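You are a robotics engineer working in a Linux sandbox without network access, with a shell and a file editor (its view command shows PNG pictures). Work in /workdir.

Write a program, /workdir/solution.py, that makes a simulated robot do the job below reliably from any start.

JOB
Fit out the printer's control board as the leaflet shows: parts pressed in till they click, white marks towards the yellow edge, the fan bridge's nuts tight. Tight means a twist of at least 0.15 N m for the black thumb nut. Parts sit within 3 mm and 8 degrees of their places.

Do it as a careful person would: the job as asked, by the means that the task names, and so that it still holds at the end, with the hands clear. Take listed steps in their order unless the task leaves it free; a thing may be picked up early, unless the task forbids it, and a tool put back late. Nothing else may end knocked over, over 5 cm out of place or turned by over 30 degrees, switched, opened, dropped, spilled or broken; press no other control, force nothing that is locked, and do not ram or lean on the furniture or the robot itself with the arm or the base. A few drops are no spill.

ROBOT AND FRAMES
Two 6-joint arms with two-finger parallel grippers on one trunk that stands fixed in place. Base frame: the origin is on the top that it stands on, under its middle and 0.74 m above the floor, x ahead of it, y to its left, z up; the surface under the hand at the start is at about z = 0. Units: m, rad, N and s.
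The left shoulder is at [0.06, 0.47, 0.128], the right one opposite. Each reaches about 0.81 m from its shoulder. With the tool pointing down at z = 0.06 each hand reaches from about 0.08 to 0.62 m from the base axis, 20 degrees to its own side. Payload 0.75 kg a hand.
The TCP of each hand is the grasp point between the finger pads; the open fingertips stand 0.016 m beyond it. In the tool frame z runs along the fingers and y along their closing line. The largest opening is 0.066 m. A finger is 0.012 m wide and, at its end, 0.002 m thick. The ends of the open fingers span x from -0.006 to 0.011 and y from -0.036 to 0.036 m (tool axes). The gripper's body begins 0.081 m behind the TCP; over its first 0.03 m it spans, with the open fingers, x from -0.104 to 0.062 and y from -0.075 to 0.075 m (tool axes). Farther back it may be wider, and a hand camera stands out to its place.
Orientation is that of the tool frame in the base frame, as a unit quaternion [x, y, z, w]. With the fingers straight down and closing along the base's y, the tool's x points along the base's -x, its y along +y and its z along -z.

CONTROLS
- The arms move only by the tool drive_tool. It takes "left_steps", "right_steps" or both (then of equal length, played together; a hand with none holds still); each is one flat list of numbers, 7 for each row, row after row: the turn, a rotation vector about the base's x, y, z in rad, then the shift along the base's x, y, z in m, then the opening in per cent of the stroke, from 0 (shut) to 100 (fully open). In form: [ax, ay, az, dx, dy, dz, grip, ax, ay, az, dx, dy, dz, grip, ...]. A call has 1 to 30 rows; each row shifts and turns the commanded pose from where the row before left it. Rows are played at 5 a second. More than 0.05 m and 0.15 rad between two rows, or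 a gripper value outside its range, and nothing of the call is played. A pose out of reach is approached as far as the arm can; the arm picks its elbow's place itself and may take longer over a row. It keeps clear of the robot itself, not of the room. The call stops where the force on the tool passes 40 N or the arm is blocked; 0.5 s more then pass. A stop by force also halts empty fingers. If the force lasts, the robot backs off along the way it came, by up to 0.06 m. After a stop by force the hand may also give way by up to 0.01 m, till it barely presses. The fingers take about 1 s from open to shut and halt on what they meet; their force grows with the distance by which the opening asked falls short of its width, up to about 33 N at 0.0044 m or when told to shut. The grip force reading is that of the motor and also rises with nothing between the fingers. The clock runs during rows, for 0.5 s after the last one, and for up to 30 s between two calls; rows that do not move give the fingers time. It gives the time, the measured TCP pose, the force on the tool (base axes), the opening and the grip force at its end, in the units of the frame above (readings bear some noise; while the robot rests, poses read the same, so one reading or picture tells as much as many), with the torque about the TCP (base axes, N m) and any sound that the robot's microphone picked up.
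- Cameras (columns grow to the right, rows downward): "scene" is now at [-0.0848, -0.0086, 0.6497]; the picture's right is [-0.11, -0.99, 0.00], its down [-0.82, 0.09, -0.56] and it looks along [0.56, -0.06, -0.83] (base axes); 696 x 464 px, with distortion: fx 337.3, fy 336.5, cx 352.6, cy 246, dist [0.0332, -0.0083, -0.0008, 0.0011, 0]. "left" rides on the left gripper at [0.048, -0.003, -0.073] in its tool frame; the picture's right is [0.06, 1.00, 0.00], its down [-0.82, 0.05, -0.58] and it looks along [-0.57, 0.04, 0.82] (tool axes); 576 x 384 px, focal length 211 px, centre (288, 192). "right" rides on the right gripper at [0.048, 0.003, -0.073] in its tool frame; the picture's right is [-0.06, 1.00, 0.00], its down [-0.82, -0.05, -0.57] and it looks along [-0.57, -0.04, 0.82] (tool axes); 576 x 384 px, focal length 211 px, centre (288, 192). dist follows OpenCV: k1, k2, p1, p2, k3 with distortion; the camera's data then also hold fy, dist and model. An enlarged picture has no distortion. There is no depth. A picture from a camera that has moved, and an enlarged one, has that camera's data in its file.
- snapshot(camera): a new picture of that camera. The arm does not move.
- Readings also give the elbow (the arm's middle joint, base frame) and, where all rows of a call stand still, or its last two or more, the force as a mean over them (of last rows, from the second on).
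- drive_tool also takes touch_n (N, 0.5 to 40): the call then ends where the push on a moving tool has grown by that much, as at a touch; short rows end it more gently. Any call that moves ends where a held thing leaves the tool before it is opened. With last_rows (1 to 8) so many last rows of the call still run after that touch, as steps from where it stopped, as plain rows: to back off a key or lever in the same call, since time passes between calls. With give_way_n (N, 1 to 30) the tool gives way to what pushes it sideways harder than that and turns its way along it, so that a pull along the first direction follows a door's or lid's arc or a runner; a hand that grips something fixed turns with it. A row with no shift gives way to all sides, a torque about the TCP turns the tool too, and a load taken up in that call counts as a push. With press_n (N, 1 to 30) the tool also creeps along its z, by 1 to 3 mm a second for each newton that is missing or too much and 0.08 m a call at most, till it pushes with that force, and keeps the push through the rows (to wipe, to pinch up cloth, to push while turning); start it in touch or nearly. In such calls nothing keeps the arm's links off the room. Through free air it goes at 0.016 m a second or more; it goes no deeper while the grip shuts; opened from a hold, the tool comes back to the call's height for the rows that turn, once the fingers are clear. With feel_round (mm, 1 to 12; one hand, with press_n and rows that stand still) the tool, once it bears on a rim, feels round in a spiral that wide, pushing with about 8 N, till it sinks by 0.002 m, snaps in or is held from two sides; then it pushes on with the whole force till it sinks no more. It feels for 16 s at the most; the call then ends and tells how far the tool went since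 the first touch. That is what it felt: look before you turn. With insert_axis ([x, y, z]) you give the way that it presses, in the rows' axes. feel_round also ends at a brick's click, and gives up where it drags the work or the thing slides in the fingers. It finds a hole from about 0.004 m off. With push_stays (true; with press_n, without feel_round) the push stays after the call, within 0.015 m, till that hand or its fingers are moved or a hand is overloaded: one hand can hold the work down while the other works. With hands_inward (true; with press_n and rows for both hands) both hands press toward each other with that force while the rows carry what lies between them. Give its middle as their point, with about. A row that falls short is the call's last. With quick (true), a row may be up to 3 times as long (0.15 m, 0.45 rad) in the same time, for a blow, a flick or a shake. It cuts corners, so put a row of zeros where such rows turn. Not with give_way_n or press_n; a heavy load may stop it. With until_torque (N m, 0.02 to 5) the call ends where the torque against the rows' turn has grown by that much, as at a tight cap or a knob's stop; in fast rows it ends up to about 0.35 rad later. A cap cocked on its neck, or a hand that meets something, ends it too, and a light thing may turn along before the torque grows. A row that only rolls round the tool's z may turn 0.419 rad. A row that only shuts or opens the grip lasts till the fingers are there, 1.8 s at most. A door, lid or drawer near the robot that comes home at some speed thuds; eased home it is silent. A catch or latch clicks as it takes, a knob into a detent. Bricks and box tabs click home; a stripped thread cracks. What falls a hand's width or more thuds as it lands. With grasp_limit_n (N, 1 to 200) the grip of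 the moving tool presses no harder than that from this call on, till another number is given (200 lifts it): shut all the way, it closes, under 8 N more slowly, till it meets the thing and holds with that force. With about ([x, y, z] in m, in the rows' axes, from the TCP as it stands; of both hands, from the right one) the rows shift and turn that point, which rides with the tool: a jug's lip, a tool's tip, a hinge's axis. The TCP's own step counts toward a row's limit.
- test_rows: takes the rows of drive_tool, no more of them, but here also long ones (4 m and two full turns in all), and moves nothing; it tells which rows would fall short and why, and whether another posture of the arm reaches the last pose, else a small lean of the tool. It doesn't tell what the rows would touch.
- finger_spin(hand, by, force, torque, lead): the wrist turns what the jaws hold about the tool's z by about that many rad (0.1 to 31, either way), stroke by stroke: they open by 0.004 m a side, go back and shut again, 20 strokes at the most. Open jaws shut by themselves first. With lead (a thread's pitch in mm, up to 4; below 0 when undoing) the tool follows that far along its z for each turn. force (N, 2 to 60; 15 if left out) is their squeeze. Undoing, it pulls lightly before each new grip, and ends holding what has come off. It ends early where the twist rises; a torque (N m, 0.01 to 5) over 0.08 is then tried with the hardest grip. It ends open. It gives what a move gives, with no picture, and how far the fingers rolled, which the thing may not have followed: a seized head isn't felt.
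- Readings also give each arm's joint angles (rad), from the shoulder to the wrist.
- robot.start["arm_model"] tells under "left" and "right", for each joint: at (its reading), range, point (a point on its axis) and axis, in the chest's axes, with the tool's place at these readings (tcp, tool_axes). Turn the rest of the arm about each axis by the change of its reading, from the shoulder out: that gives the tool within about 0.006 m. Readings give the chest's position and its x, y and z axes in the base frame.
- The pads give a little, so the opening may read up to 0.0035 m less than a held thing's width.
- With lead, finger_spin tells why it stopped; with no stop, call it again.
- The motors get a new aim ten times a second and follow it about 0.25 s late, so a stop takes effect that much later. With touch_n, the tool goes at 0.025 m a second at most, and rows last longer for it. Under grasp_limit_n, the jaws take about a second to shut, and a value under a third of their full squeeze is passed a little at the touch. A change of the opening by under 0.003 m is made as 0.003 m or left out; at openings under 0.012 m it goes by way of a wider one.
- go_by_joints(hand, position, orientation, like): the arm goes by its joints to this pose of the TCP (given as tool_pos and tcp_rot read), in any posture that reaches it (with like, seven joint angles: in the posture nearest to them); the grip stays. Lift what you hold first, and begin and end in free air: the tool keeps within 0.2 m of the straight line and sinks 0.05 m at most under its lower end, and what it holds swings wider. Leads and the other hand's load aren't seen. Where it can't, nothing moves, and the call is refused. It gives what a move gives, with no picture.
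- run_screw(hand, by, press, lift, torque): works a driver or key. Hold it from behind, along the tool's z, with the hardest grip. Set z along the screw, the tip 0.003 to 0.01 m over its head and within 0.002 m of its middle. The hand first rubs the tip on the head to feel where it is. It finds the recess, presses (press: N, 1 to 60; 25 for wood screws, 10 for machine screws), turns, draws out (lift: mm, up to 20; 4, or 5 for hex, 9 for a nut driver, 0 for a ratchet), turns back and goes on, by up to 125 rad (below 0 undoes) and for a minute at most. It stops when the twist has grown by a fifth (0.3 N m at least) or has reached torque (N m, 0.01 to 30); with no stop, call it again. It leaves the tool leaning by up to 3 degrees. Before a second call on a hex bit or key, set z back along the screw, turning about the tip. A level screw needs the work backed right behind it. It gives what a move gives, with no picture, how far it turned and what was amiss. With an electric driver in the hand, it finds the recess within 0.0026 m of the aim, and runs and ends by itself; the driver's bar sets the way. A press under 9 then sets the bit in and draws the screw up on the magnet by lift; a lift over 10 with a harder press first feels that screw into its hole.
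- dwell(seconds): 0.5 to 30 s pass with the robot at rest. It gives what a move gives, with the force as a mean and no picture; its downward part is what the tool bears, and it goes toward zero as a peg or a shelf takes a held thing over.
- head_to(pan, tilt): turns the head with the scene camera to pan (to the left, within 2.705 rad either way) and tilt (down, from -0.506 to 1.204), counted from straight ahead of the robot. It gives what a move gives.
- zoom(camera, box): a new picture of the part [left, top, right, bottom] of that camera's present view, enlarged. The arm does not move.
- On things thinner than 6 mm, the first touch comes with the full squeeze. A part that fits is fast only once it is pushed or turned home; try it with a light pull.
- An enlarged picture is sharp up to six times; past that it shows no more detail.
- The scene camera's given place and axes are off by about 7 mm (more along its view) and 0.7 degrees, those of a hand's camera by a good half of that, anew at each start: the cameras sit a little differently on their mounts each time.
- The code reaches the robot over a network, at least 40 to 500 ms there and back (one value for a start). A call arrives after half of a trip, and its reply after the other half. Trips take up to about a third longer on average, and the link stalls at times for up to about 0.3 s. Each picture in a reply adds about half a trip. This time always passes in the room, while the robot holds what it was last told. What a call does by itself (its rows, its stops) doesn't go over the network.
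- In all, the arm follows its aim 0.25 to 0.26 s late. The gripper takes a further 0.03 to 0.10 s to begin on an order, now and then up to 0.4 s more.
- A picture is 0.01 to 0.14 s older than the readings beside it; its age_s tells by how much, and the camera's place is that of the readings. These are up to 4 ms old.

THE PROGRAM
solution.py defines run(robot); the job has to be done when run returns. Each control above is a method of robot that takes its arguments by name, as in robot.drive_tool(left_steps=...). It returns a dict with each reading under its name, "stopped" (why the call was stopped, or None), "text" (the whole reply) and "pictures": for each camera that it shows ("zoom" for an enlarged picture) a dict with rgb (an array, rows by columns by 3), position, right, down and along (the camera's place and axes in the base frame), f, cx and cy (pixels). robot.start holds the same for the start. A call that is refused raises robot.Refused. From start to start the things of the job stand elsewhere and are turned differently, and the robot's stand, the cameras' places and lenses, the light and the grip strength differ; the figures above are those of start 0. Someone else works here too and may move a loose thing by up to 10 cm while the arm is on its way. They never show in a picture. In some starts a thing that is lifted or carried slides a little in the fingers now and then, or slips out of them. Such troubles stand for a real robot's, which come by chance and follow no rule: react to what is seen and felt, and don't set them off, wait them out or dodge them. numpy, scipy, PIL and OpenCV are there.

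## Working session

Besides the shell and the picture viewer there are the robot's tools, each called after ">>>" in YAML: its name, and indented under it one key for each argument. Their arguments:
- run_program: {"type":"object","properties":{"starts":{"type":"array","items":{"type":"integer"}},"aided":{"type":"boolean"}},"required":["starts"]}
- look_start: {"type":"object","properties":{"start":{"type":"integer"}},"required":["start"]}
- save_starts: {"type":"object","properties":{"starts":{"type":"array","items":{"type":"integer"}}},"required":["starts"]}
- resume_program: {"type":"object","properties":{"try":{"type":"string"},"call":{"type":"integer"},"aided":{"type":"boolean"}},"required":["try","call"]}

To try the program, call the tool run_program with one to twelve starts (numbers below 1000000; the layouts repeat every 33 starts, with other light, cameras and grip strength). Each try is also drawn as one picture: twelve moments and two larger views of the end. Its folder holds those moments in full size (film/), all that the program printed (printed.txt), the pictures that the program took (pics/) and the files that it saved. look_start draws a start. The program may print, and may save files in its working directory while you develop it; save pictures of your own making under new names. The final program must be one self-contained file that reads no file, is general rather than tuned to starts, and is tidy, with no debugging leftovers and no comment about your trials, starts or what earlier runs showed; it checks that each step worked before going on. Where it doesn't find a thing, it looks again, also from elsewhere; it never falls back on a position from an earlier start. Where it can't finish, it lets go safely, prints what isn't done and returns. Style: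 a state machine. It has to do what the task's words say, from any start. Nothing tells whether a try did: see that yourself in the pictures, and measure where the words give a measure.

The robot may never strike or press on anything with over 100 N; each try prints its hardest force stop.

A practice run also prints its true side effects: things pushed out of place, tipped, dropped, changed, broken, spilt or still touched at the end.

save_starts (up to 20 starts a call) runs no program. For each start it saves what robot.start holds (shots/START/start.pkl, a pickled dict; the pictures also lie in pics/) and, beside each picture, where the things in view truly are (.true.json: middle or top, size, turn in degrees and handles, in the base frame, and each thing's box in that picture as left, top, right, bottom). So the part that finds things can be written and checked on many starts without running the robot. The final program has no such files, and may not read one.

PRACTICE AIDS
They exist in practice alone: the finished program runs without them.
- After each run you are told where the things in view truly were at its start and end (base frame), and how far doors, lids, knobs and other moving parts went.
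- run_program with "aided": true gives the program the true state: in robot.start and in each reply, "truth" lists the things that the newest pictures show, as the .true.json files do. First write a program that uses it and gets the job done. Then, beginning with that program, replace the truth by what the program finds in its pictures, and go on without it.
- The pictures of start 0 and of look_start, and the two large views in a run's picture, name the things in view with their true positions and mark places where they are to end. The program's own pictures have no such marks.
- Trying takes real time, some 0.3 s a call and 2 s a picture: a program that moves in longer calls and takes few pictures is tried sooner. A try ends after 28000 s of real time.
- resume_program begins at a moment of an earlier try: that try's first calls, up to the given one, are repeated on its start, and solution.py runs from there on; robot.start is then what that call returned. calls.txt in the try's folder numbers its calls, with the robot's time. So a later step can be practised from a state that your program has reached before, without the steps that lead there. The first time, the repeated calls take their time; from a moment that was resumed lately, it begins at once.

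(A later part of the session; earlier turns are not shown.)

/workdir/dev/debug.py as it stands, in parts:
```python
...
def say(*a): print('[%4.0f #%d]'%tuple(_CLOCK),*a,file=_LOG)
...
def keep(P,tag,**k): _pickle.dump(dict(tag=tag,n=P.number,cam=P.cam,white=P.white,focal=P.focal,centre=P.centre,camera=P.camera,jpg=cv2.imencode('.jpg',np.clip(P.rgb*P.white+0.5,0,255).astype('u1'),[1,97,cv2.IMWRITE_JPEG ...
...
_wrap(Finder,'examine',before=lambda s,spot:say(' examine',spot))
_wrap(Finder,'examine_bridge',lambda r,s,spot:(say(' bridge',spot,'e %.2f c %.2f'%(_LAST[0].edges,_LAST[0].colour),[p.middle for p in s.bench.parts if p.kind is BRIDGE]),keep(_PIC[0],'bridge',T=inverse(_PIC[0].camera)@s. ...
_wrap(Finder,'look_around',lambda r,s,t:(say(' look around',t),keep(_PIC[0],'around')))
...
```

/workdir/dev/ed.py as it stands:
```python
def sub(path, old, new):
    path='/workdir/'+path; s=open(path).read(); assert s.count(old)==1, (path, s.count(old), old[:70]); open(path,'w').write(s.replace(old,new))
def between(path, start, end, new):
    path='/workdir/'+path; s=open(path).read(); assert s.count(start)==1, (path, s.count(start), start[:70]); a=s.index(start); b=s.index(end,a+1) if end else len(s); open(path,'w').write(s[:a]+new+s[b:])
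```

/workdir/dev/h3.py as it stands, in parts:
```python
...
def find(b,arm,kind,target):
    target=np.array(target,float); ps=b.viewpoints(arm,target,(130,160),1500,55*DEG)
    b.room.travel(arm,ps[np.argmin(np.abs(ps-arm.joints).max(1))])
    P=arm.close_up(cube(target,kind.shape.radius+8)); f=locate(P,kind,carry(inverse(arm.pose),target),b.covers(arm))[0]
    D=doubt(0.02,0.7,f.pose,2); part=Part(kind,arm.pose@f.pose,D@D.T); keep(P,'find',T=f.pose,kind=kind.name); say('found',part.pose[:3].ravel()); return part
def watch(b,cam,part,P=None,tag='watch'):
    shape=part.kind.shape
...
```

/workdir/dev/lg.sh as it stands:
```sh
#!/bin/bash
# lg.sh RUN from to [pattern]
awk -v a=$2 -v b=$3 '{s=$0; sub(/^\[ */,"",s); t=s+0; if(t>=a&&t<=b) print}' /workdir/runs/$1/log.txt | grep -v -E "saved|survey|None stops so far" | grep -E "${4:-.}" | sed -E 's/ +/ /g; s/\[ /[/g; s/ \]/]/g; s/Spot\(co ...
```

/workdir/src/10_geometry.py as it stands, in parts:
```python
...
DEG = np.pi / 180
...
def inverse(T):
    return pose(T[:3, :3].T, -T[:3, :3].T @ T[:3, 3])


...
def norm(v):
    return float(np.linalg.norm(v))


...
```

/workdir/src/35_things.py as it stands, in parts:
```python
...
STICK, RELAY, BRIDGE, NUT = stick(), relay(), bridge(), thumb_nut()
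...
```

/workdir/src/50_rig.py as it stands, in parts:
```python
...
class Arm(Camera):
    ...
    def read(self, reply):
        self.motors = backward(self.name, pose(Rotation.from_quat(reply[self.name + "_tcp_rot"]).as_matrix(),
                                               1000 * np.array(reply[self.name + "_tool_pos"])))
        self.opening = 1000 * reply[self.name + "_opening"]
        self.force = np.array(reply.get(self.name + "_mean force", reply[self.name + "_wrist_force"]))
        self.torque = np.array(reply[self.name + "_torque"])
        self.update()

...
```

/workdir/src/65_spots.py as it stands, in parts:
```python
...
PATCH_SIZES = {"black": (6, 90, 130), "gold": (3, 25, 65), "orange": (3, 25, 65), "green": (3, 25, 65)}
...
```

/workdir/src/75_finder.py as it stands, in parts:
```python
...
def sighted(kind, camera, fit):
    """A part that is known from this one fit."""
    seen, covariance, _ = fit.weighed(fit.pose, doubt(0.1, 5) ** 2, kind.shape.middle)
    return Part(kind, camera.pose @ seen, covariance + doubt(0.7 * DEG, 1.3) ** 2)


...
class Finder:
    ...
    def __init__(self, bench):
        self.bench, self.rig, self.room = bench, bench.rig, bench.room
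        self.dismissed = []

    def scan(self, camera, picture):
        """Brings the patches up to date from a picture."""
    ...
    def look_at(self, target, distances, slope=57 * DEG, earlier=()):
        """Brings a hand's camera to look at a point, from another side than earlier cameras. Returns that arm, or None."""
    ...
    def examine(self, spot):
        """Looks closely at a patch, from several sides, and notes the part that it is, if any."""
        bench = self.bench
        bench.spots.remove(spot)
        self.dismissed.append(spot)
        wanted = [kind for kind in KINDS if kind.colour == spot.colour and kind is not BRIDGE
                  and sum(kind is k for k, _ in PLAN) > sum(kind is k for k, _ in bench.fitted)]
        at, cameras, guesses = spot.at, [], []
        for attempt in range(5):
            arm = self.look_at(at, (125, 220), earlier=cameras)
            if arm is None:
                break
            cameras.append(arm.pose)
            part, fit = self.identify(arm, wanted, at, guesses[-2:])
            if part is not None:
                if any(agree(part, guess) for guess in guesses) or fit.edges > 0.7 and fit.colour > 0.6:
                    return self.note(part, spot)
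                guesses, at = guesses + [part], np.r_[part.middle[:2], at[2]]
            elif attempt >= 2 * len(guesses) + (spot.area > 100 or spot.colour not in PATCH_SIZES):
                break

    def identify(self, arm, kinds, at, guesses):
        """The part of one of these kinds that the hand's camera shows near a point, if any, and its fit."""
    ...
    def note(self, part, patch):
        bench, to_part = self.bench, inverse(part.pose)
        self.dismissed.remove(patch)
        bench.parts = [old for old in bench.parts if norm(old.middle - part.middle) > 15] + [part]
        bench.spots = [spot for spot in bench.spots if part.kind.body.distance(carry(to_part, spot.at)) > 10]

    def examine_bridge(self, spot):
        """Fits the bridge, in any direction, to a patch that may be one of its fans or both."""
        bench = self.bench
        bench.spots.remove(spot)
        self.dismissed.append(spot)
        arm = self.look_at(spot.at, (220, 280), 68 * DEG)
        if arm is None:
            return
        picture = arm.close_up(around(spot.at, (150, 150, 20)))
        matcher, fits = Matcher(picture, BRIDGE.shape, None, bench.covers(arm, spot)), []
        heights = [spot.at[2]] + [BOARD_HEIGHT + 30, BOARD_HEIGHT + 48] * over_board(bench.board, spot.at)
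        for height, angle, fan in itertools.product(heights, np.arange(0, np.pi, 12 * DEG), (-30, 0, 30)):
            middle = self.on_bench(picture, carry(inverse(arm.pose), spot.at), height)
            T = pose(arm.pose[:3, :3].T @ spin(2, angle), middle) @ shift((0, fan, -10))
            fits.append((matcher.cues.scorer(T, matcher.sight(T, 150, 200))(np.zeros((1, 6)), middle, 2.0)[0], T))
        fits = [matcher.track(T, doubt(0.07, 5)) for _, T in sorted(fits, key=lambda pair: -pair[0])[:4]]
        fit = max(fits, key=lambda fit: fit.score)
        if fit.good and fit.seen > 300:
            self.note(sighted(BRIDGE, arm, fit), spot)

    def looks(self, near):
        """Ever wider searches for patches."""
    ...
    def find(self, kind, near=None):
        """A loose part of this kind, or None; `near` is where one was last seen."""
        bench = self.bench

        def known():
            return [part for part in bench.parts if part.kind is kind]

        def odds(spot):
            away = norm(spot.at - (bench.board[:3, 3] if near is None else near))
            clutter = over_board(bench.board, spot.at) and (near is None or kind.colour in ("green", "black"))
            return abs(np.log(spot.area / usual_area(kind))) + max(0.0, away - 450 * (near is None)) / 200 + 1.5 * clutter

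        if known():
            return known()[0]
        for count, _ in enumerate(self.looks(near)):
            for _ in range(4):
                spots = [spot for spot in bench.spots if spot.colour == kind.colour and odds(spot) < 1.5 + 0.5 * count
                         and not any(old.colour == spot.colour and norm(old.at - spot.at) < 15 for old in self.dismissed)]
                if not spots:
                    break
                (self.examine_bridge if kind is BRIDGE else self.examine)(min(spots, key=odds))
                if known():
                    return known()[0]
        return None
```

```bash
cd /workdir && cat src/50_rig.py src/60_room.py
```

```text
# ---------------------------------------------------------------------------------------------
# The robot
# ---------------------------------------------------------------------------------------------

class Trouble(Exception):
    """A step did not work out. The graver the trouble, the more failures it counts for."""
    weight = 1


class Bump(Trouble):
    """An arm has run into something."""
    weight = 3


class Missing(Trouble):
    """A long search has found nothing."""
    weight = 7


SAG = np.zeros(6)  # rad that each joint gives per N m of load
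GAINS = np.array([43.0, 265, 227, 10, 37, 10])  # N m that each motor pulls with per rad that it is off its aim


class Camera:
    """Takes pictures. `mount` is its pose on whatever carries it."""

    def __init__(self, rig, name):
        shot = rig.robot.start["pictures"][name]
        self.rig, self.name = rig, name
        self.white = np.percentile(shot["rgb"].reshape(-1, 3), 98, axis=0)
        self.lens = Picture.of(shot, self.white)
        self.barrel = np.array(shot.get("dist", (0, 0))[:2], float)
        self.mount = self.lens.camera

    @property
    def pose(self):
        return self.mount

    def snapshot(self):
        return self.develop(self.rig.ask("snapshot", camera=self.name)["pictures"][self.name])

    def close_up(self, points):
        """An enlarged picture that holds these points of the base frame."""
        seen = carry(inverse(self.pose), np.reshape(points, (-1, 3)))
        flat = seen[:, :2] / np.maximum(seen[:, 2:], 15)
        square = np.minimum((flat ** 2).sum(1, keepdims=True), 2)
        pixels = self.lens.focal * flat * (1 + self.barrel[0] * square + self.barrel[1] * square ** 2) + self.lens.centre
        size, low, high = self.lens.size, pixels.min(0), pixels.max(0)
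        half = np.ceil(size[0] * np.clip(((high - low) / size).max(), 1 / 6, 1) / 6) * np.array([3, 2])
        corner = np.round(np.clip((low + high) / 2, half, size - half) - half)
        box = [int(value) for value in (*corner, *(corner + 2 * half))]
        return self.develop(self.rig.ask("zoom", camera=self.name, box=box)["pictures"]["zoom"])

    def develop(self, shot):
        picture = Picture.of(shot, self.white)
        picture.camera = self.pose
        return picture


class Arm(Camera):
    """An arm with its camera. `motors` are its joints as read, `joints` as they truly stand."""

    def __init__(self, rig, name):
        super().__init__(rig, name)
        self.offsets = np.zeros(6)
        self.read(rig.robot.start)
        self.mount = inverse(self.tool) @ self.mount
        self.aim = self.motors.copy()   # the joints that the motors pull towards
        self.command = DOWN             # the orientation that the rows have asked for so far
        self.grip = self.opening        # the opening asked for
        self.load = None                # the part that it holds, if any
        side = np.sign(SHOULDERS[name][1])
        self.home = backward(name, pose(DOWN, (300, side * 520, 250)))

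    def read(self, reply):
        self.motors = backward(self.name, pose(Rotation.from_quat(reply[self.name + "_tcp_rot"]).as_matrix(),
                                               1000 * np.array(reply[self.name + "_tool_pos"])))
        self.opening = 1000 * reply[self.name + "_opening"]
        self.force = np.array(reply.get(self.name + "_mean force", reply[self.name + "_wrist_force"]))
        self.torque = np.array(reply[self.name + "_torque"])
        self.update()

    def update(self):
        self.joints = self.motors + self.slack(self.motors)
        self.tool = forward(self.name, self.joints)

    def slack(self, joints):
        return self.offsets + SAG * gravity_loads(self.name, joints)

    @property
    def pose(self):
        return self.tool @ self.mount

    def fingers(self):
        """The fingers, with their poses in the base frame."""
        return [(shape, self.tool @ place) for shape, place in finger_places(self.opening)]

    def dead_band(self):
        """How far each joint stays behind its aim, for friction."""
        wrist = self.tool[:3, 3] - WRIST_TO_TCP * self.tool[:3, 2] - SHOULDERS[self.name]
        return np.array([2.3, 2 + 0.022 * norm(wrist[:2]), 5.5, 3, 3, 2.3]) / 1000

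    def eased(self, goal):
        """A tool pose, leaned about the fingertips as far as it takes to keep the elbow bent."""
        tips, wrist = carry(goal, TIP), carry(goal, -WRIST_TO_TCP * Z)
        span = wrist - SHOULDERS[self.name]
        axis = np.cross(unit(span), wrist - tips)
        return nudge(np.r_[unit(axis) * max(0.0, norm(span) - LONGEST_SPAN) / max(norm(axis), 100), 0, 0, 0], tips) @ goal

    def line(self, goal, stride):
        """Postures along a straight way of the fingertips to a tool pose, at most `stride` mm apart."""
        step, tips = gap(self.tool, goal, TIP), carry(self.tool, TIP)
        count = int(max(norm(step[3:]) / stride, norm(step[:3]) / 0.1)) + 1
        return backward(self.name, np.array([nudge(step * k / count, tips) @ self.tool for k in range(1, count + 1)]))


class Rig:
    """The robot's calls, with the joints' friction allowed for."""

    def __init__(self, robot):
        self.robot = robot
        self.clicks = 0
        self.arms = [Arm(self, "left"), Arm(self, "right")]
        self.scene = Camera(self, "scene")

    def other(self, arm):
        return self.arms[1 - self.arms.index(arm)]

    def ask(self, control, **arguments):
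        """Calls a control, and listens for clicks."""
        try:
            reply = getattr(self.robot, control)(**arguments)
        except self.robot.Refused as refusal:
            raise Trouble(f"{control} was refused: {refusal}") from None
        self.clicks += any("heard" in line and "snap" in line for line in reply["text"].splitlines())
        return reply

    def call(self, control, **arguments):
        """Calls a control that moves the arms."""
        reply = self.ask(control, **arguments)
        for arm in self.arms:
            arm.read(reply)
        return reply

    def rows(self, arm, steps, **options):
        """Plays steps (turn, shift in mm) of one arm's aim, with its grip as set."""
        grip = float(np.clip(100 * arm.grip / FULL_OPENING, 0, 100))
        flat = [float(value) for step in steps for value in (*step[:3], *(np.array(step[3:]) / 1000), grip)]
        reply = self.call("drive_tool", **{arm.name + "_steps": flat}, **options)
        arm.command = functools.reduce(lambda R, step: turn(step[:3]) @ R, steps, arm.command)
        measured = forward(arm.name, arm.motors)[:3, :3]
        if reply["stopped"] or "out of reach" in reply["text"] or angle_between(arm.command, measured) > 0.2:
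            arm.command = measured
        return reply

    def follow(self, arm, postures, rest=0, **options):
        """Leads an arm through these postures, one to a row. Returns the last reply."""
        band, start = arm.dead_band(), arm.motors
        last, aim, steps = start, arm.aim, []
        lead, pushed = np.clip(aim - start, -band, band), np.zeros(6, bool)
        for wanted in postures - arm.slack(postures):
            moving = np.abs(wanted - last) > 0.0006
            lead, pushed = np.where(moving, np.sign(wanted - last) * band, lead), pushed | moving
            last = np.where(moving, wanted, last)
            step = gap(forward(arm.name, aim), forward(arm.name, last + lead))
            pieces = int(max(norm(step[:3]) / 0.145, norm(step[3:]) / 48)) + 1
            steps += [step / pieces] * pieces
            aim = last + lead
        steps += [np.zeros(6)] * rest
        for first in range(0, len(steps), 30):
            reply = self.rows(arm, steps[first:first + 30], **options)
            if reply["stopped"]:
                arm.aim = arm.motors.copy()
                return reply
        arm.aim = np.where(pushed, arm.motors + lead, np.clip(aim, arm.motors - band, arm.motors + band))
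        return reply

    def lead(self, arm, postures, rest=1):
        """The same, where nothing should stop the arm."""
        stopped = self.follow(arm, postures, rest)["stopped"]
        if stopped:
            raise (Trouble if "left the tool" in stopped else Bump)(stopped)

    def move(self, arm, goal, stride=12.0, rest=1):
        """Moves the tool straight to a pose."""
        postures = arm.line(goal, stride)
        if leeway(postures).min() < -0.1 or norm(gap(forward(arm.name, postures[-1]), goal)[3:]) > 1:
            raise Trouble("a pose is out of reach")
        self.lead(arm, postures, rest)

    def settle(self, arm, goal, across=0.6, along=1.0, tries=6, points=(TIP,)):
        """Corrects the tool till some points of it are within so many mm of their goals, across and along the fingers."""
        for attempt in range(tries + 1):
            errors = np.array([gap(arm.tool, goal, point) for point in points]) @ twice(goal)
            ease = 1 + 0.15 * max(0, attempt - 2)
            if (np.hypot(*errors[:, 3:5].T).max() < across * ease and np.abs(errors[:, 5]).max() < along * ease
                    and norm(errors[0, :3]) < 1.2 * DEG):
                return True
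            if attempt == tries or attempt and arm.force[2] > 12:
                return False
            self.move(arm, goal)

    def withdraw(self, arm, way, stride=12.0):
        """Shifts the fingertips, as far as the arm reaches."""
        postures = np.clip(arm.line(arm.eased(shift(way) @ arm.tool), stride), JOINT_LOW - 0.08, JOINT_HIGH + 0.08)
        self.lead(arm, postures)

    def push(self, arm, point, forces, sways=None):
        """Presses at a point with one force after the other, a row each, while the aim sways by small moves."""
        effects, band = joint_effects(arm.name, arm.joints, point), arm.dead_band()
        aim, steps = arm.aim, []
        for force, sway in zip(forces, np.zeros((len(forces), 6)) if sways is None else sways):
            strain = effects[3:].T @ force / 1000 / GAINS
            wanted = arm.motors + strain + np.clip(2 * strain, -band, band) + np.linalg.solve(effects, sway)
            steps.append(gap(forward(arm.name, aim), forward(arm.name, wanted)))
            aim = wanted
        reply = self.rows(arm, steps)
        arm.aim = arm.motors.copy() if reply["stopped"] else aim
        return reply

    def roll(self, arm, angle, pace=0.4, **options):
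        """Turns the wrist alone, by `pace` rad a row at most. Says whether it got to the end."""
        count, axis = int(abs(angle) / pace) + 1, arm.command[:, 2]
        for rows in np.array_split(np.arange(count), (count + 29) // 30):
            if self.rows(arm, [np.r_[axis * angle / count, 0, 0, 0]] * len(rows), **options)["stopped"]:
                arm.aim = arm.motors.copy()
                return False
        arm.aim = arm.aim + angle * np.eye(6)[5]
        return True

    def relax(self, arm):
        """Takes all push off the tool."""
        step = gap(forward(arm.name, arm.aim), forward(arm.name, arm.motors))
        arm.aim = arm.motors.copy()
        self.rows(arm, [step / 2] * 2)

    def set_grip(self, arm, opening, **options):
        arm.grip = float(np.clip(opening, 0, FULL_OPENING))
        return self.rows(arm, [np.zeros(6)], **options)
# ---------------------------------------------------------------------------------------------
# Ways through the room
# ---------------------------------------------------------------------------------------------

# Balls that cover an arm: link, middle, radius.
ARM_BALLS = ([(1, (0, 0, z), 55) for z in (100, 200)] + [(2, (0, 0, z), 52) for z in (0, 70, 140)]
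             + [(2, (0, 0, z), 42) for z in (200, 250, 300)]
             + [(6, (0, 0, -150), 45), (6, (3, 0, -2), 24), (6, (2, 0, -40), 38), (6, (52, 0, -80), 22)]
             + [(6, (x, 0, -120), 36) for x in (-45, -82)] + [(6, (0, y, -92), 33) for y in (-52, 0, 52)])
LINKS = slice(0, 9)  # the balls down to the wrist

TABLE = Shape([block(3000, 3000, (-100, 0), "white")], 500)
CLUTTER = Shape([block(3000, 3000, (-100, 32), "white")], 500)
# The bench's walls and its ends, where other things are kept, in the mat's frame.
SURROUNDINGS = Shape([block((395, 600), 2000, (-63, 900), "white"), block(2000, (835, 1000), (-63, 900), "white")]
                     + [block(x, sorted((side * y, side * 900)), (-63, height - 63), "white") for side in (-1, 1)
                        for x, y, height in (((160, 400), 575, 175), ((255, 400), 450, 125), ((-150, 160), 535, 55))], 500)
MAST = Shape([column(5, 0, 50, (0, 16), "black"), block((-45, 35), 50, (0, 130), "black"),
              block((-60, 10), 44, (130, 480), "black")], 6)
HEAD = Shape([block((-160, 30), 150, (460, 760), "black"), block((-110, 30), 70, (130, 480), "black")], 50)
BASES = Shape([solid for x, y, _ in SHOULDERS.values() for solid in (
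    column(x, y, 106, (0, 22), "black"), column(x, y, 76, (22, 150), "black"), block((-130, 0), about(y, 130), (0, 60), "black"))], 6)
FITTED_BOARD = Shape([block((-70, 72), 220, (-60, 40), "metal"), block((20, 68), 220, (0, 54), "metal")], 50)
LEAFLET = Shape([(np.array([(x, y, z) for x, z in ((0, 0), (170, 300), (340, 0)) for y in (-218, 218)], float), "white", 0.0)], 8)


def arm_balls(arm, postures, opening):
    """Middles and radii of balls that cover an arm and what it holds, for an array of postures."""
    chain = links(arm.name, postures)
    balls = ARM_BALLS + [(6, (3, side * (opening / 2 + 6), z), radius) for side in (-1, 1) for z, radius in ((4, 15), (-42, 32))]
    if arm.load is not None:
        body, held = arm.load.kind.body, arm.load.place
        size = body.high - body.low
        count = int(size.max() / np.sort(size)[1] + 0.5)
        long = np.eye(3)[size.argmax()] * size.max()
        balls = balls + [(6, carry(held, body.middle + long * ((k + 0.5) / count - 0.5)), norm(size - long * (1 - 1 / count)) / 2)
                         for k in range(count)]
    middles = [chain[link][..., :3, :3] @ np.array(middle, float) + chain[link][..., :3, 3] for link, middle, _ in balls]
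    return np.stack(middles, -2), np.array([radius for _, _, radius in balls], float)


class Room:
    """Plans the arms' ways round the board, the leaflet, the camera's mast and each other."""

    def __init__(self, rig):
        self.rig = rig
        self.obstacles = [(shape, np.eye(4)) for shape in (CLUTTER, MAST, HEAD)]

    def furnish(self, board, mat, leaflet):
        self.obstacles[3:] = [(FITTED_BOARD, board), (SURROUNDINGS, mat), (LEAFLET, leaflet)]

    def clearance(self, arm, postures, alone=False, balls=slice(None)):
        """Free room round the arm, or round some of its balls, in each of these postures."""
        middles, radii = arm_balls(arm, postures, max(arm.opening, arm.grip))
        free = np.min([shape.distance(carry(inverse(place), middles)) for shape, place in self.obstacles], 0)
        near_base = np.linalg.norm(middles[..., 8:, :2] - SHOULDERS[arm.name][:2], axis=-1) - 95
        free[..., 8:] = np.minimum(free[..., 8:], np.maximum(near_base, middles[..., 8:, 2] - 330))
        if not alone:
            other = self.rig.other(arm)
            theirs, their_radii = arm_balls(other, other.joints, other.opening)
            free = np.minimum(free, (np.linalg.norm(middles[..., None, :] - theirs, axis=-1) - their_radii).min(-1))
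        return (free - radii)[..., balls].min(-1)

    @staticmethod
    def leg(arm, start, end):
        """Postures from one to another, a row apart, slower at both ends."""
        probe = forward(arm.name, np.linspace(start, end, 9))
        steps = np.array([gap(a, b) for a, b in zip(probe, probe[1:])])
        rows = 8 * max(np.linalg.norm(steps[:, :3], axis=1).max() / 0.135, np.linalg.norm(steps[:, 3:], axis=1).max() / 40,
                       np.abs(end - start).max() / 8 / 0.2)
        pace = np.r_[0.5, np.ones(int(rows)), 0.5, 0.2]
        return start + np.outer(np.cumsum(pace) / pace.sum(), end - start)

    def is_free(self, arm, start, end, room):
        """Whether the way keeps so much room, or at least gains room as it leaves its ends."""
        count = int(np.abs(end - start) @ [14, 14, 10, 6, 6, 4]) + 3
        free = self.clearance(arm, np.linspace(start, end, count))
        gain = room / 8 * np.arange(count) - 2
        return bool((free >= np.minimum(room, np.minimum(free[0] + gain, free[-1] + gain[::-1]))).all())

    def route(self, arm, goal):
        """The postures to pass on the way to a goal, ending with it. Free ways are grown from both ends till they meet."""
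        start = arm.joints
        if self.is_free(arm, start, goal, 20):
            return [goal]

        def length(*postures):
            return sum(np.linalg.norm((a - b) * [3, 3, 2.5, 1, 1, 0.7], axis=-1) for a, b in zip(postures, postures[1:]))

        raised = [backward(arm.name, shift(lift * Z - back * T[:3, 2]) @ T) for T in forward(arm.name, [start, goal])
                  for lift, back in ((50, 0), (0, 60), (110, 0), (60, 60), (170, 0))]
        seeds = [a + (b - a) * share for a, b in ((start, goal), (arm.home, goal), (arm.home, start)) for share in (0.3, 0.7)]
        trees = [[start]], [[goal]]
        for room in (20, 20, 18, 16, 14, 12, 10, 8):
            stops = np.vstack(raised + [arm.home] + [seed + RANDOM.normal(size=(20, 6)) * [0.2, 0.25, 0.3, 0.3, 0.3, 0.3] for seed in seeds])
            stops = stops[(leeway(stops) > 0) & (stops[:, 2] > 0.45) & (self.clearance(arm, stops) > room)]
            for stop in stops[np.argsort(length(start, stops, goal))]:
                links_to = [[tree[0]] + sorted(tree[1:], key=lambda way: length(way[-1], stop))[:2] for tree in trees]
                there, back = (next((way for way in ways if self.is_free(arm, way[-1], stop, room)), None) for ways in links_to)
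                if there and back:
                    return self.shortened(arm, there + [stop] + back[::-1], room)
                for tree, way in zip(trees, (there, back)):
                    tree += [way + [stop]] if way else []
            seeds = [tree[k][-1] for tree in trees for k in RANDOM.integers(len(tree), size=6 if len(tree) == min(map(len, trees)) else 2)]
        raise Trouble("there is no free way")

    def shortened(self, arm, way, room):
        """The stops of a way that cannot be left out, after its first."""
        onward = next((k for k in range(len(way) - 1, 1, -1) if self.is_free(arm, way[0], way[k], room)), 1)
        return [way[onward]] + (self.shortened(arm, way[onward:], room) if onward < len(way) - 1 else [])

    def travel(self, arm, goal):
        """Takes the arm to a posture."""
        for _ in range(2):
            stops = [arm.joints] + self.route(arm, goal)
            self.rig.lead(arm, np.vstack([self.leg(arm, a, b) for a, b in zip(stops, stops[1:])]))
            if norm(gap(arm.tool, forward(arm.name, goal))[3:]) < 25 and np.abs(arm.joints - goal).max() < 0.5:
                return
        raise Trouble("the arm did not get there")

    def approach(self, arm, goal, *offsets):
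        """Travels to the first reachable one of some offsets from a tool pose, and goes on straight from there."""
        for offset in offsets:
            stop = backward(arm.name, shift(offset) @ goal)
            if leeway(stop) > 0.03 and stop[2] > 0.42:
                self.travel(arm, stop)
                return self.rig.move(arm, goal)
        self.travel(arm, backward(arm.name, goal))
```

```bash
cd /workdir && diff bak/src_037/75_finder.py src/75_finder.py
```

```text
41c41
<         for spot in find_spots(picture, known, bench.board):
---
>         for spot in find_spots(picture, known, bench.board, bench.mat):
81a82
>         self.dismissed.append(spot)
93c94
<                     return self.note(part)
---
>                     return self.note(part, spot)
97d97
<         self.dismissed.append(spot)
127c127
<     def note(self, part):
---
>     def note(self, part, patch):
128a129
>         self.dismissed.remove(patch)
150,151c151
<             self.dismissed.remove(spot)
<             self.note(sighted(BRIDGE, arm, fit))
---
>             self.note(sighted(BRIDGE, arm, fit), spot)
```

```bash
cd /workdir && cat src/80_planner.py
```

```text
# ---------------------------------------------------------------------------------------------
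# Planning grasps
# ---------------------------------------------------------------------------------------------

SPARE = 4.5       # how far each finger stands off a part before it closes
RELEASE = 2.5     # and how far it opens to let a fitted part go
HAND_OVER = 1.0   # the cost of passing a part on; all costs are in this measure
FETCHING_OUT = 7.0  # and that of setting it down to take it anew
LUMP = Shape([block(20, 20, (-10, 12), "white")], 4)  # stands for a part that has not been recognised
FINGER_EDGES = np.array([(x0 + back * slope, y0 + back * flare, 16 - back) for back in (0, 1.5, 3, 5, 7, 10, 14, 20, 30, 45)
                         for x0, slope in ((-1.8, -0.36), (8.2, 0.21)) for y0, flare in ((0, 0.1), (1.6, 0.43))]
                        + [(x, y, 16) for x in (0.7, 3.2, 5.7) for y in (0, 1.6)], "f")
PALM_BALLS = np.array([(*middle, radius) for link, middle, radius in ARM_BALLS if link == 6 and middle[2] < -60], "f")


@dataclass
class Grasps:
    """Poses of the tool in a part's frame, with the widths between the fingers and the costs."""
    tool: np.ndarray
    width: np.ndarray
    cost: np.ndarray
    slant: np.ndarray = None  # by so much the fingers close askew, and turn the part into their line

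    def __post_init__(self):
        if self.slant is None:
            self.slant = np.zeros_like(self.cost)

    def __getitem__(self, index):
        return Grasps(*(values[index] for values in vars(self).values()))

    def __len__(self):
        return len(self.cost)

    def __add__(self, other):
        return Grasps(*(np.concatenate(pair) for pair in zip(vars(self).values(), vars(other).values())))

    def dearer(self, cost):
        """Those that stay possible at this further cost."""
        return Grasps(self.tool, self.width, self.cost + cost, self.slant)[np.isfinite(cost)]

    def turned(self, turns):
        """The same holds, for each of some turns that leave the part looking the same."""
        return functools.reduce(Grasps.__add__, [Grasps(S @ self.tool, self.width, self.cost, self.slant) for S in turns])

    def slanted(self, angle):
        return Grasps(self.tool, self.width, self.cost + 4 * abs(angle), np.full(len(self), angle))

    @property
    def closing(self):
        """The tool's poses while the fingers close."""
        turns = np.broadcast_to(np.eye(4), self.tool.shape).copy()
        turns[..., :3, :3] = spin(0, self.slant)
        return self.tool @ shift(TIP - 3 * Z) @ turns @ shift(3 * Z - TIP)

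    def best(self, count):
        return self[np.argsort(self.cost)[:count]]


def seen_from(tools, points):
    """Points in the frames of an array of tools."""
    return (np.asarray(points, "f") - tools[..., None, :3, 3].astype("f")) @ tools[..., :3, :3].astype("f")


def finger_distance(points, width, spare):
    """How far points of the tool's frame lie, at least, from the room that the fingers sweep to take a thing."""
    x, y, back = points[..., 0], np.abs(points[..., 1]) - (width[..., None] / 2).astype("f"), 16 - points[..., 2]
    wide = np.minimum(back, 62)
    sides = np.maximum((-1.8 - 0.36 * wide - x) * 0.94, (x - 8.2 - 0.21 * wide) * 0.98)
    return np.maximum(np.maximum(sides, np.maximum(-back, back - 85)), np.maximum(-y, (y - spare - 1.6 - 0.43 * wide) * 0.92))


def finger_points(points, width):
    """Points given for one shut finger, on both fingers at each of these widths."""
    moved = points + (width[:, None, None] / 2 * Y).astype("f")
    return np.concatenate([moved, moved * np.array([1, -1, 1], "f")], 1)


def placed(tools, points):
    """Points of each tool's frame in the frame that the tools are given in."""
    return points @ np.swapaxes(tools[..., :3, :3], -1, -2).astype("f") + tools[..., None, :3, 3].astype("f")


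@functools.lru_cache(None)
def grasps_of(kind):
    """All ways to pinch a kind of part, the dearer the less of the pads they put on it."""
    pad = np.array([(x, 0, z) for x in np.linspace(-1, 7.4, 7) for z in np.linspace(10.4, 15.6, 7)])
    tools, widths, costs = [], [], []
    for grip, angle, sense in itertools.product(kind.grips + kind.makeshifts, np.arange(24) * 15 * DEG, (-1, 1)):
        low, high, closing = np.array(grip.low, float), np.array(grip.high, float), np.eye(3)[grip.axis]
        R = frame(spin(grip.axis, angle) @ np.roll(closing, 1), sense * closing)
        wide, _, deep = np.abs(R.T) @ (high - low) / 2
        for bite, side in itertools.product((3, 4.2, 6, 8.5, 12, 18, 25), np.arange(-4, 5) * 3.2):
            if abs(side) < wide + 2 and bite < max(13, 2 * deep - 3):
                T = pose(R, (low + high) / 2 + R @ ((side, 0, bite - deep) - TIP))
                inside = np.minimum(carry(T, pad) - low, high - carry(T, pad)).min(1)
                share = np.mean(np.clip(inside / 1.5, 0, 1))
                if share > 0.16:
                    tools.append(T)
                    widths.append((high - low) @ closing)
                    costs.append(grip.cost + 3 * max(0, 0.5 - share) + 0.2 * (1 - share) + 0.1 * abs(np.sin(2 * angle)))
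    grasps = Grasps(np.array(tools), np.array(widths), np.array(costs))
    own = seen_from(grasps.tool, kind.body.points)
    proud = np.abs(own[..., 1]) > grasps.width[:, None] / 2 + 0.3
    free = np.where(proud, finger_distance(own, grasps.width, SPARE), 9).min(1)
    grasps = grasps.dearer(np.where(free > 0.8, 0.3 * np.clip(2 - free, 0, 2), np.inf))
    return grasps.turned(kind.symmetry[:max(1, len(kind.symmetry) // 2)])


def hand_clearance(tools, widths, spare, things):
    """Free room between the hand, in each of these poses, and some things."""
    tips = placed(tools, TIP[None].astype("f"))[:, 0]
    middle = tips.mean(0)
    corners = finger_points(np.array([(x, y, z) for x, z in ((-1.8, 16), (8.2, 16)) for y in (0, spare + 1.6)]
                                     + [(x, spare + 18.8, -24) for x in (-16.2, 16.7)], "f"), widths)
    corners, palm = placed(tools, corners), placed(tools, PALM.corners[None].astype("f"))
    free, edges = np.full(len(tools), 20.0), [np.zeros((0, 3))]
    for shape, place in things:
        distance = shape.distance(carry(inverse(place), middle))
        if distance < 80:
            free = np.minimum(free, shape.distance(carry(inverse(place), corners)).min(1))
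        if distance < 200 and carry(place, shape.hull)[:, 2].max() > middle[2] + 10:
            free = np.minimum(free, shape.distance(carry(inverse(place), palm)).min(1) - 6)
        if distance < 200:
            edges.append(carry(place, shape.points))
    edges = np.vstack(edges)
    away, above = np.linalg.norm(edges[:, :2] - middle[:2], axis=1), edges[:, 2] - tips[:, 2].min()
    close, high = edges[(above > -8) & (away < 45 + 1.5 * above) & (away < 110)], edges[(above > 25) & (away < 200)][::3]
    for k in range(0, len(tools), 200):
        some = slice(k, k + 200)
        if len(close):
            free[some] = np.minimum(free[some], finger_distance(seen_from(tools[some], close), widths[some], spare).min(1))
        if len(high):
            free[some] = np.minimum(free[some], PALM.distance(seen_from(tools[some], high)).min(1) - 6)
    return free


def sharing_cost(first, second):
    """For each pair of grasps, the cost of two hands holding the part like that at once."""
    cost = np.full((len(first), len(second)), np.inf)
    a, b = np.nonzero(first.tool[:, :3, 2] @ second.tool[:, :3, 2].T < np.cos(68 * DEG))
    palms = [placed(grasps.tool, PALM_BALLS[None, :, :3]) for grasps in (first, second)]
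    edges = [placed(grasps.tool, finger_points(FINGER_EDGES, grasps.width)) for grasps in (first, second)]
    for k in range(0, len(a), 3000):
        i, j = a[k:k + 3000], b[k:k + 3000]
        free = finger_distance(seen_from(second.tool[j], edges[0][i]), second.width[j], SPARE).min(1)
        i, j, free = i[free > 0.7], j[free > 0.7], free[free > 0.7]
        free = np.minimum(free, finger_distance(seen_from(first.tool[i], edges[1][j]), first.width[i], SPARE).min(1))
        apart = np.linalg.norm(palms[0][i, :, None] - palms[1][j, None], axis=-1) - PALM_BALLS[:, 3] - PALM_BALLS[:, 3:]
        free = np.minimum(free, apart.min((1, 2)) / 4)
        opposed = np.maximum(0, -(first.tool[i, :3, 2] * second.tool[j, :3, 2]).sum(1) - 0.5)
        cost[i, j] = np.where(free > 0.7, 0.5 * np.clip(2.7 - free, 0, 2) + opposed, np.inf)
    return cost


def strain(postures):
    """The cost of working in these postures: near the joints' limits, stretched, or with a straight wrist."""
    cost = (4 * np.maximum(0, 0.2 - leeway(postures)) + 3 * np.maximum(0, 0.7 - postures[..., 4])
            + 1.5 * np.maximum(0, 1 - postures[..., 2]) + 10 * np.maximum(0, 0.7 - postures[..., 2]))
    return np.where((leeway(postures) > 0.02) & (postures[..., 2] > 0.45), cost, np.inf)


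def lean(tools):
    return np.arccos(np.clip(-tools[..., 2, 2], -1, 1))


def tippiness(kind, grasps):
    """How readily a part that is pushed on its stem swings round between the fingers: lever by footing."""
    foot = kind.shape.hull[kind.shape.hull[:, 2] < 0.1 - kind.stem]
    footing = np.ptp(unit(np.cross(grasps.tool[:, :3, 1], Z)) @ foot.T, axis=1) / 2
    return ((grasps.tool @ (*TIP, 1))[:, 2] + kind.stem) / (footing + 2)


class Planner:
    """Finds the cheapest way to get a part from where it is into a hand that can fit it at its seat."""

    def __init__(self, bench, kind, seat):
        self.bench, self.room, self.kind, self.seat = bench, bench.room, kind, shift(seat)
        self.whim = 0.0  # after a failure, costs are shaken by this much to give another plan a chance
        self.targets = {}

    def reach_cost(self, arm, tools):
        postures = backward(arm.name, tools)
        cost = np.maximum(strain(postures), strain(backward(arm.name, tools @ shift(-20 * Z))))
        fine = np.isfinite(cost)
        cost[fine] += np.where(self.room.clearance(arm, postures[fine], True, LINKS) > 5, 0, np.inf)
        from_base = np.linalg.norm(placed(tools, PALM_BALLS[None, :, :3])[..., :2] - SHOULDERS[arm.name][:2], axis=-1) - PALM_BALLS[:, 3]
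        return cost + np.maximum(0, 108 - from_base.min(-1)) / 10 + RANDOM.uniform(0, self.whim, len(cost))

    def fitting(self, arm, grasps):
        """The grasps with which an arm can fit the part, at what that costs."""
        bench, kind = self.bench, self.kind
        grasps = grasps[lean(grasps.tool) < 33 * DEG]
        tools = bench.board @ self.seat @ grasps.tool
        if kind is NUT:  # the wrist turns it, upright, and from the far end of its range if it can
            reach = {name: norm((bench.board @ self.seat)[:2, 3] - shoulder[:2]) for name, shoulder in SHOULDERS.items()}
            cost = (0.5 * (lean(grasps.tool) / (7 * DEG)) ** 2 + 0.2 * np.linalg.norm(grasps.tool[:, :2, 3], axis=1)
                    + 0.06 * (backward(arm.name, tools)[:, 5] - JOINT_LOW[5])
                    + (np.inf if reach[arm.name] > max(545, min(reach.values())) else 0))
        else:
            off_centre = np.linalg.norm((grasps.tool @ (*(TIP - 3 * Z), 1))[:, :2], axis=1)
            elbow = backward(arm.name, shift((kind.stem + 10) * Z) @ tools)[:, 2]
            cost = (0.5 * (lean(grasps.tool) / (12 * DEG)) ** 2 + (0.03 if kind is BRIDGE else 0.1) * off_centre
                    + 0.25 * np.maximum(0, tippiness(kind, grasps) - 3) + np.where(elbow > 0.56, 5.5 * np.maximum(0, 1 - elbow), np.inf))
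        end_on = np.maximum(0, 20 * DEG - np.arccos(unit((grasps.tool @ arm.mount)[:, :3, 3])[:, 2])) * kind.shape.high[2] / 8
        grasps = grasps.dearer(cost + end_on + self.reach_cost(arm, tools))
        if len(grasps) == 0:
            return grasps
        things = [(BOARD_BODY, bench.board)] + bench.mounted()
        begun, home = (hand_clearance(bench.board @ self.seat @ shift(lift * Z) @ grasps.tool, grasps.width, RELEASE, things)
                       for lift in (max(2.0, kind.stem - 3), -1.0))
        return grasps.dearer(np.where(begun > 0.8, 0.25 * np.clip(3 - begun, 0, 3) + 0.15 * np.clip(1 - home, 0, 3), np.inf))

    def obstacles(self, part, rise=0.0):
        """The things that stand about on the bench."""
        bench = self.bench
        things = [(HOLDERS, shift(rise * Z) @ bench.mat), (BOARD_BODY, bench.board), (LEAFLET, bench.leaflet)]
        things += [(MAST, np.eye(4)), (BASES, np.eye(4))] + bench.mounted()
        things += [(other.kind.body, other.pose) for other in bench.parts if other is not part]
        return things + [(LUMP, shift(spot.at)) for spot in bench.spots
                         if spot.area > 120 and spot.at[2] < 30 and norm(spot.at - part.middle) > 25]

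    def picking(self, arm, part, slant):
        """The grasps with which an arm can pick the part up, at what that costs."""
        bench, grasps = self.bench, grasps_of(self.kind)
        grasps = grasps.slanted(slant) + grasps.slanted(-slant) if slant else grasps
        grasps = grasps[lean(part.pose @ grasps.closing) < 52 * DEG]
        tools = part.pose @ grasps.closing
        start = carry(inverse(bench.board), part.middle)
        blind = BOARD_BODY.cast(start, (inverse(bench.board) @ tools @ arm.mount)[:, :3, 3] - start)[0] < 1
        grasps = grasps.dearer(0.6 * (lean(tools) / (45 * DEG)) ** 2 + 1.5 * blind + self.reach_cost(arm, tools)).best(900)
        if len(grasps) == 0:
            return grasps
        rise = np.clip(bench.afloat(self.kind, part.pose, bench.floors()), -5, 3)
        tools = part.pose @ grasps.closing
        floor = hand_clearance(tools, grasps.width, SPARE, [(shape, shift(rise * Z) @ place) for shape, place in bench.floors()])
        free = hand_clearance(tools, grasps.width, SPARE, self.obstacles(part, rise))
        return grasps.dearer(np.where((floor > 0) & (free > -2), 0.2 * np.clip(1.5 - floor, 0, 2) + 0.3 * np.clip(4 - free, 0, 6)
                                      + 2 * (free < 0), np.inf))

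    def goals(self, arm, detour):
        """Grasps that an arm may take over, with the cost from there on: to fit the part, or to pass it back."""
        if (arm, detour) not in self.targets:
            grasps = grasps_of(self.kind)
            if detour:
                ends, between = self.goals(self.bench.rig.other(arm), False).best(30), grasps.dearer(RANDOM.uniform(0, 0.25, len(grasps))).best(300)
                onward = (sharing_cost(between, ends) + ends.cost).min(1, initial=np.inf)
                self.targets[arm, detour] = between.dearer(HAND_OVER + onward).best(150)
            else:
                self.targets[arm, detour] = self.fitting(arm, grasps).best(80)
        return self.targets[arm, detour]

    def onward(self, arm, holds, bound):
        """The cheapest way on from one of these holds: its cost, the hold, and the other hand's grasp, if it takes over."""
        turned = holds.turned(self.kind.symmetry)
        direct = self.fitting(arm, turned).best(1)
        best = (bound, None, None)
        if len(direct) and direct.cost[0] < bound:
            k = np.abs(turned.tool - direct.tool[0]).sum((1, 2)).argmin()
            best = (direct.cost[0], holds[k % len(holds)], None)
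        holds = holds.best(150)
        for detour in (False, True):
            if best[0] > holds.cost.min() + (1 + detour) * HAND_OVER:
                goals = self.goals(self.bench.rig.other(arm), detour)
                cost = holds.cost[:, None] + HAND_OVER + sharing_cost(holds, goals) + goals.cost
                if cost.size and cost.min() < best[0]:
                    i, j = np.unravel_index(cost.argmin(), cost.shape)
                    best = (cost[i, j], holds[i], goals[j])
        return best

    def first_grasp(self, part):
        """The arm that picks the part up, and its grasp. A part that is hemmed in is first only fetched out."""
        best, choice = np.inf, None
        for slant in (0, 14 * DEG, 27 * DEG, 40 * DEG):
            for arm in sorted(self.bench.rig.arms, key=lambda arm: norm(SHOULDERS[arm.name] - part.middle)):
                holds = self.picking(arm, part, slant) if best > 3.5 + 4 * slant or not slant else []
                if len(holds):
                    cost, hold, _ = self.onward(arm, holds, min(best, holds.cost.min() + FETCHING_OUT))
                    if hold is None:
                        hold = holds.best(1)[0]
                        cost = hold.cost + FETCHING_OUT
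                    if cost < best:
                        best, choice = cost, (arm, hold)
        if choice is None:
            raise Trouble(f"there is no way to take the {self.kind.name}")
        return choice

    def hold(self, part):
        return Grasps(inverse(part.place)[None], np.array([part.holder.opening + 1.2]), np.zeros(1))

    def best_seat(self, part):
        """The held part's pose in the board's frame when it is fitted, whichever way round suits the arm."""
        costs = [self.fitting(part.holder, self.hold(part).turned([S])).cost.min(initial=np.inf) for S in self.kind.symmetry]
        return self.seat @ self.kind.symmetry[np.argmin(costs)]

    def resting_place(self, part):
        """A tool pose that sets the held part down in the open, as flat as the hand lets it."""
        bench, arm, count = self.bench, part.holder, 400
        faces = ConvexHull(self.kind.body.hull).equations[:, :3] @ part.place[:3, :3].T
        tools = np.tile(np.eye(4), (count, 1, 1))
        downs = np.vstack([Z, faces[faces[:, 2] > np.cos(45 * DEG)]])
        choice = RANDOM.integers(len(downs), size=count)
        tools[:, :3, :3] = spin(2, RANDOM.uniform(-np.pi, np.pi, count)) @ np.array([align(down, -Z) for down in downs])[choice]
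        tools[:, :2, 3] = RANDOM.uniform((130, -330), (480, 330), (count, 2))
        lowest = placed(tools, carry(part.place, self.kind.body.hull)[None])[..., 2].min(1)
        tips = placed(tools, finger_points(FINGER_EDGES, np.full(count, arm.opening + 2 * RELEASE)))[..., 2].min(1)
        edge = MAT.distance(carry(inverse(bench.mat), tools[:, :3, 3] * (1, 1, 0) + 4 * Z))
        tools[:, 2, 3] = np.where(edge < 0, carry(bench.mat, MAT.high)[2], 0) + 1 - np.minimum(lowest, tips)
        middles = placed(tools, carry(part.place, self.kind.shape.middle)[None, None])[:, 0]
        free = np.min([shape.distance(carry(inverse(place), middles)) for shape, place in self.obstacles(part)], 0) - self.kind.shape.radius
        board = BOARD_BODY.distance(carry(inverse(bench.board), middles))
        rim = np.abs(np.abs(carry(inverse(bench.mat), middles)[:, :2]) - MAT.high[:2]).min(1)
        cost = (np.maximum(0, 45 - free) / 10 + np.maximum(0, 90 - board) / 15 + np.maximum(0, lowest - tips) / 4 + 0.5 * (choice == 0)
                + 2 * (rim < self.kind.shape.radius) + np.abs(middles[:, 1]) / 300 + lean(tools) + self.reach_cost(arm, tools))
        if len(self.goals(arm, False)) == 0:  # only the other arm can fit it
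            cost += np.maximum(0, np.linalg.norm(middles[:, :2] - SHOULDERS[bench.rig.other(arm).name][:2], axis=1) - 520) / 20
        if not np.isfinite(cost).any():
            raise Trouble(f"there is no room for the {self.kind.name}")
        return tools[cost.argmin()]

    def meeting(self, part, grasp):
        """The giver's posture for a hand-over: low, beside the board, and easy for both arms."""
        giver, count = part.holder, 6000
        taker, hold = self.bench.rig.other(giver), inverse(part.place)
        poses = np.tile(np.eye(4), (count, 1, 1))
        poses[:, :3, :3] = Rotation.from_quat(RANDOM.normal(size=(count, 4))).as_matrix()
        poses[:, :3, 3] = RANDOM.uniform((140, -140, 80), (300, 140, 220), (count, 3))
        poses = poses[(lean(poses @ hold) < 105 * DEG) & (lean(poses @ grasp.tool) < 105 * DEG)]
        cost = poses[:, 2, 3] / 150 + np.clip(carry(inverse(self.bench.board), poses[:, :3, 3])[:, 0] + 110, 0, 50) / 50
        for arm, tool in ((giver, hold), (taker, grasp.tool)):
            for back in (0, 55):
                postures = backward(arm.name, poses @ tool @ shift(-back * Z))
                cost += strain(postures) / 2 + np.maximum(0, np.abs(postures[:, [0, 3]]) - (1.55, 1)) @ (1, 0.1)
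                fine = np.isfinite(cost)
                poses, postures, cost = poses[fine], postures[fine], cost[fine]
                free = self.room.clearance(arm, postures, True)
                cost += np.where(free > 8, np.maximum(0, 35 - free) / 50, np.inf)
        theirs, radii = arm_balls(taker, backward(taker.name, poses @ grasp.tool), grasp.width)
        postures = backward(giver.name, poses @ hold)
        own, own_radii = arm_balls(giver, postures, giver.opening)
        apart = np.linalg.norm(own[:, :, None] - theirs[:, None], axis=-1) - own_radii[:, None] - radii
        cost += np.where(np.minimum(apart[:, LINKS].min((1, 2)), apart[:, :, LINKS].min((1, 2))) > 15, 0, np.inf)
        if not np.isfinite(cost).any():
            raise Trouble("the hands cannot meet")
        return postures[cost.argmin()]
```

```bash
cd /workdir && cat > /tmp/e.py <<'EOF'
exec(open('/workdir/dev/ed.py').read())
F='/workdir/src/75_finder.py'
sub(F,"        self.dismissed = []\n\n    def scan","        self.dismissed = []  # patches that were examined in vain, each with whether it was for the bridge\n\n    def scan")
sub(F,'''        """Looks closely at a patch, from several sides, and notes the part that it is, if any."""
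        bench = self.bench
        bench.spots.remove(spot)
        self.dismissed.append(spot)
''','''        """Looks closely at a patch, from several sides. Returns the part that it is, if any."""
        bench = self.bench
        bench.spots.remove(spot)
''')
sub(F,"                    return self.note(part, spot)\n","                    return part\n")
sub(F,'''            elif attempt >= 2 * len(guesses) + (spot.area > 100 or spot.colour not in PATCH_SIZES):
                break
''','''            elif attempt >= 2 * len(guesses) + (spot.area > 100 or spot.colour not in PATCH_SIZES):
                break
        return None
''')
sub(F,'''    def note(self, part, patch):
        bench, to_part = self.bench, inverse(part.pose)
        self.dismissed.remove(patch)
''','''    def note(self, part):
        bench, to_part = self.bench, inverse(part.pose)
''')
sub(F,'''        bench = self.bench
        bench.spots.remove(spot)
        self.dismissed.append(spot)
        arm = self.look_at(spot.at, (220, 280), 68 * DEG)
        if arm is None:
            return
''','''        bench = self.bench
        arm = self.look_at(spot.at, (220, 280), 68 * DEG)
        if arm is None:
            return None
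''')
sub(F,'''        if fit.good and fit.seen > 300:
            self.note(sighted(BRIDGE, arm, fit), spot)
''','''        return sighted(BRIDGE, arm, fit) if fit.good and fit.seen > 300 else None
''')
between(F,"        if known():\n            return known()[0]\n        for count","\x00","") if False else None
s=open(F).read()
i=s.index("        if known():\n            return known()[0]\n        for count")
s=s[:i]+'''        def is_dismissed(spot):
            return any(bridge == (kind is BRIDGE) and old.colour == spot.colour and norm(old.at - spot.at) < 15 for old, bridge in self.dismissed)

        if known():
            return known()[0]
        for count, _ in enumerate(self.looks(near)):
            for _ in range(4):
                spots = [spot for spot in bench.spots if spot.colour == kind.colour and odds(spot) < 1.5 + 0.5 * count and not is_dismissed(spot)]
                if not spots:
                    break
                spot = min(spots, key=odds)
                self.dismissed.append((spot, kind is BRIDGE))
                part = self.examine_bridge(spot) if kind is BRIDGE else self.examine(spot)
                if part is not None:
                    self.dismissed.pop()
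                    self.note(part)
                if known():
                    return known()[0]
        return None
'''
open(F,'w').write(s)
D='/workdir/dev/debug.py'
sub(D,"lambda r,s,spot:(say(' bridge',spot,'e %.2f c %.2f'%(_LAST[0].edges,_LAST[0].colour),[p.middle for p in s.bench.parts if p.kind is BRIDGE]),keep(_PIC[0],'bridge',T=inverse(_PIC[0].camera)@s.bench.parts[-1].pose if s.bench.parts else _LAST[0].pose,kind=BRIDGE.name)))","lambda r,s,spot:(say(' bridge',spot,'e %.2f c %.2f'%(_LAST[0].edges,_LAST[0].colour),r and r.middle),keep(_PIC[0],'bridge',T=inverse(_PIC[0].camera)@r.pose if r else _LAST[0].pose,kind=BRIDGE.name)))")
EOF
python3 /tmp/e.py && sed -n 75,135p src/75_finder.py && W=200 dev/lg.sh 038_start77 307 395 && W=200 dev/lg.sh 038_start50 150 190
```

```text
Traceback (most recent call last):
  File "/tmp/e.py", line 3, in <module>
    sub(F,"        self.dismissed = []\n\n    def scan","        self.dismissed = []  # patches that were examined in vain, each with whether it was for the bridge\n\n    def scan")
    ~~~^^^^^^^^^^^^^^^^^^^^^^^^^^^^^^^^^^^^^^^^^^^^^^^^^^^^^^^^^^^^^^^^^^^^^^^^^^^^^^^^^^^^^^^^^^^^^^^^^^^^^^^^^^^^^^^^^^^^^^^^^^^^^^^^^^^^^^^^^^^^^^^^^^^^^^^^^^^^^^^^^^^^^^^^^^^^^^
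  File "<string>", line 2, in sub
FileNotFoundError: [Errno 2] No such file or directory: '/workdir//workdir/src/75_finder.py'
```

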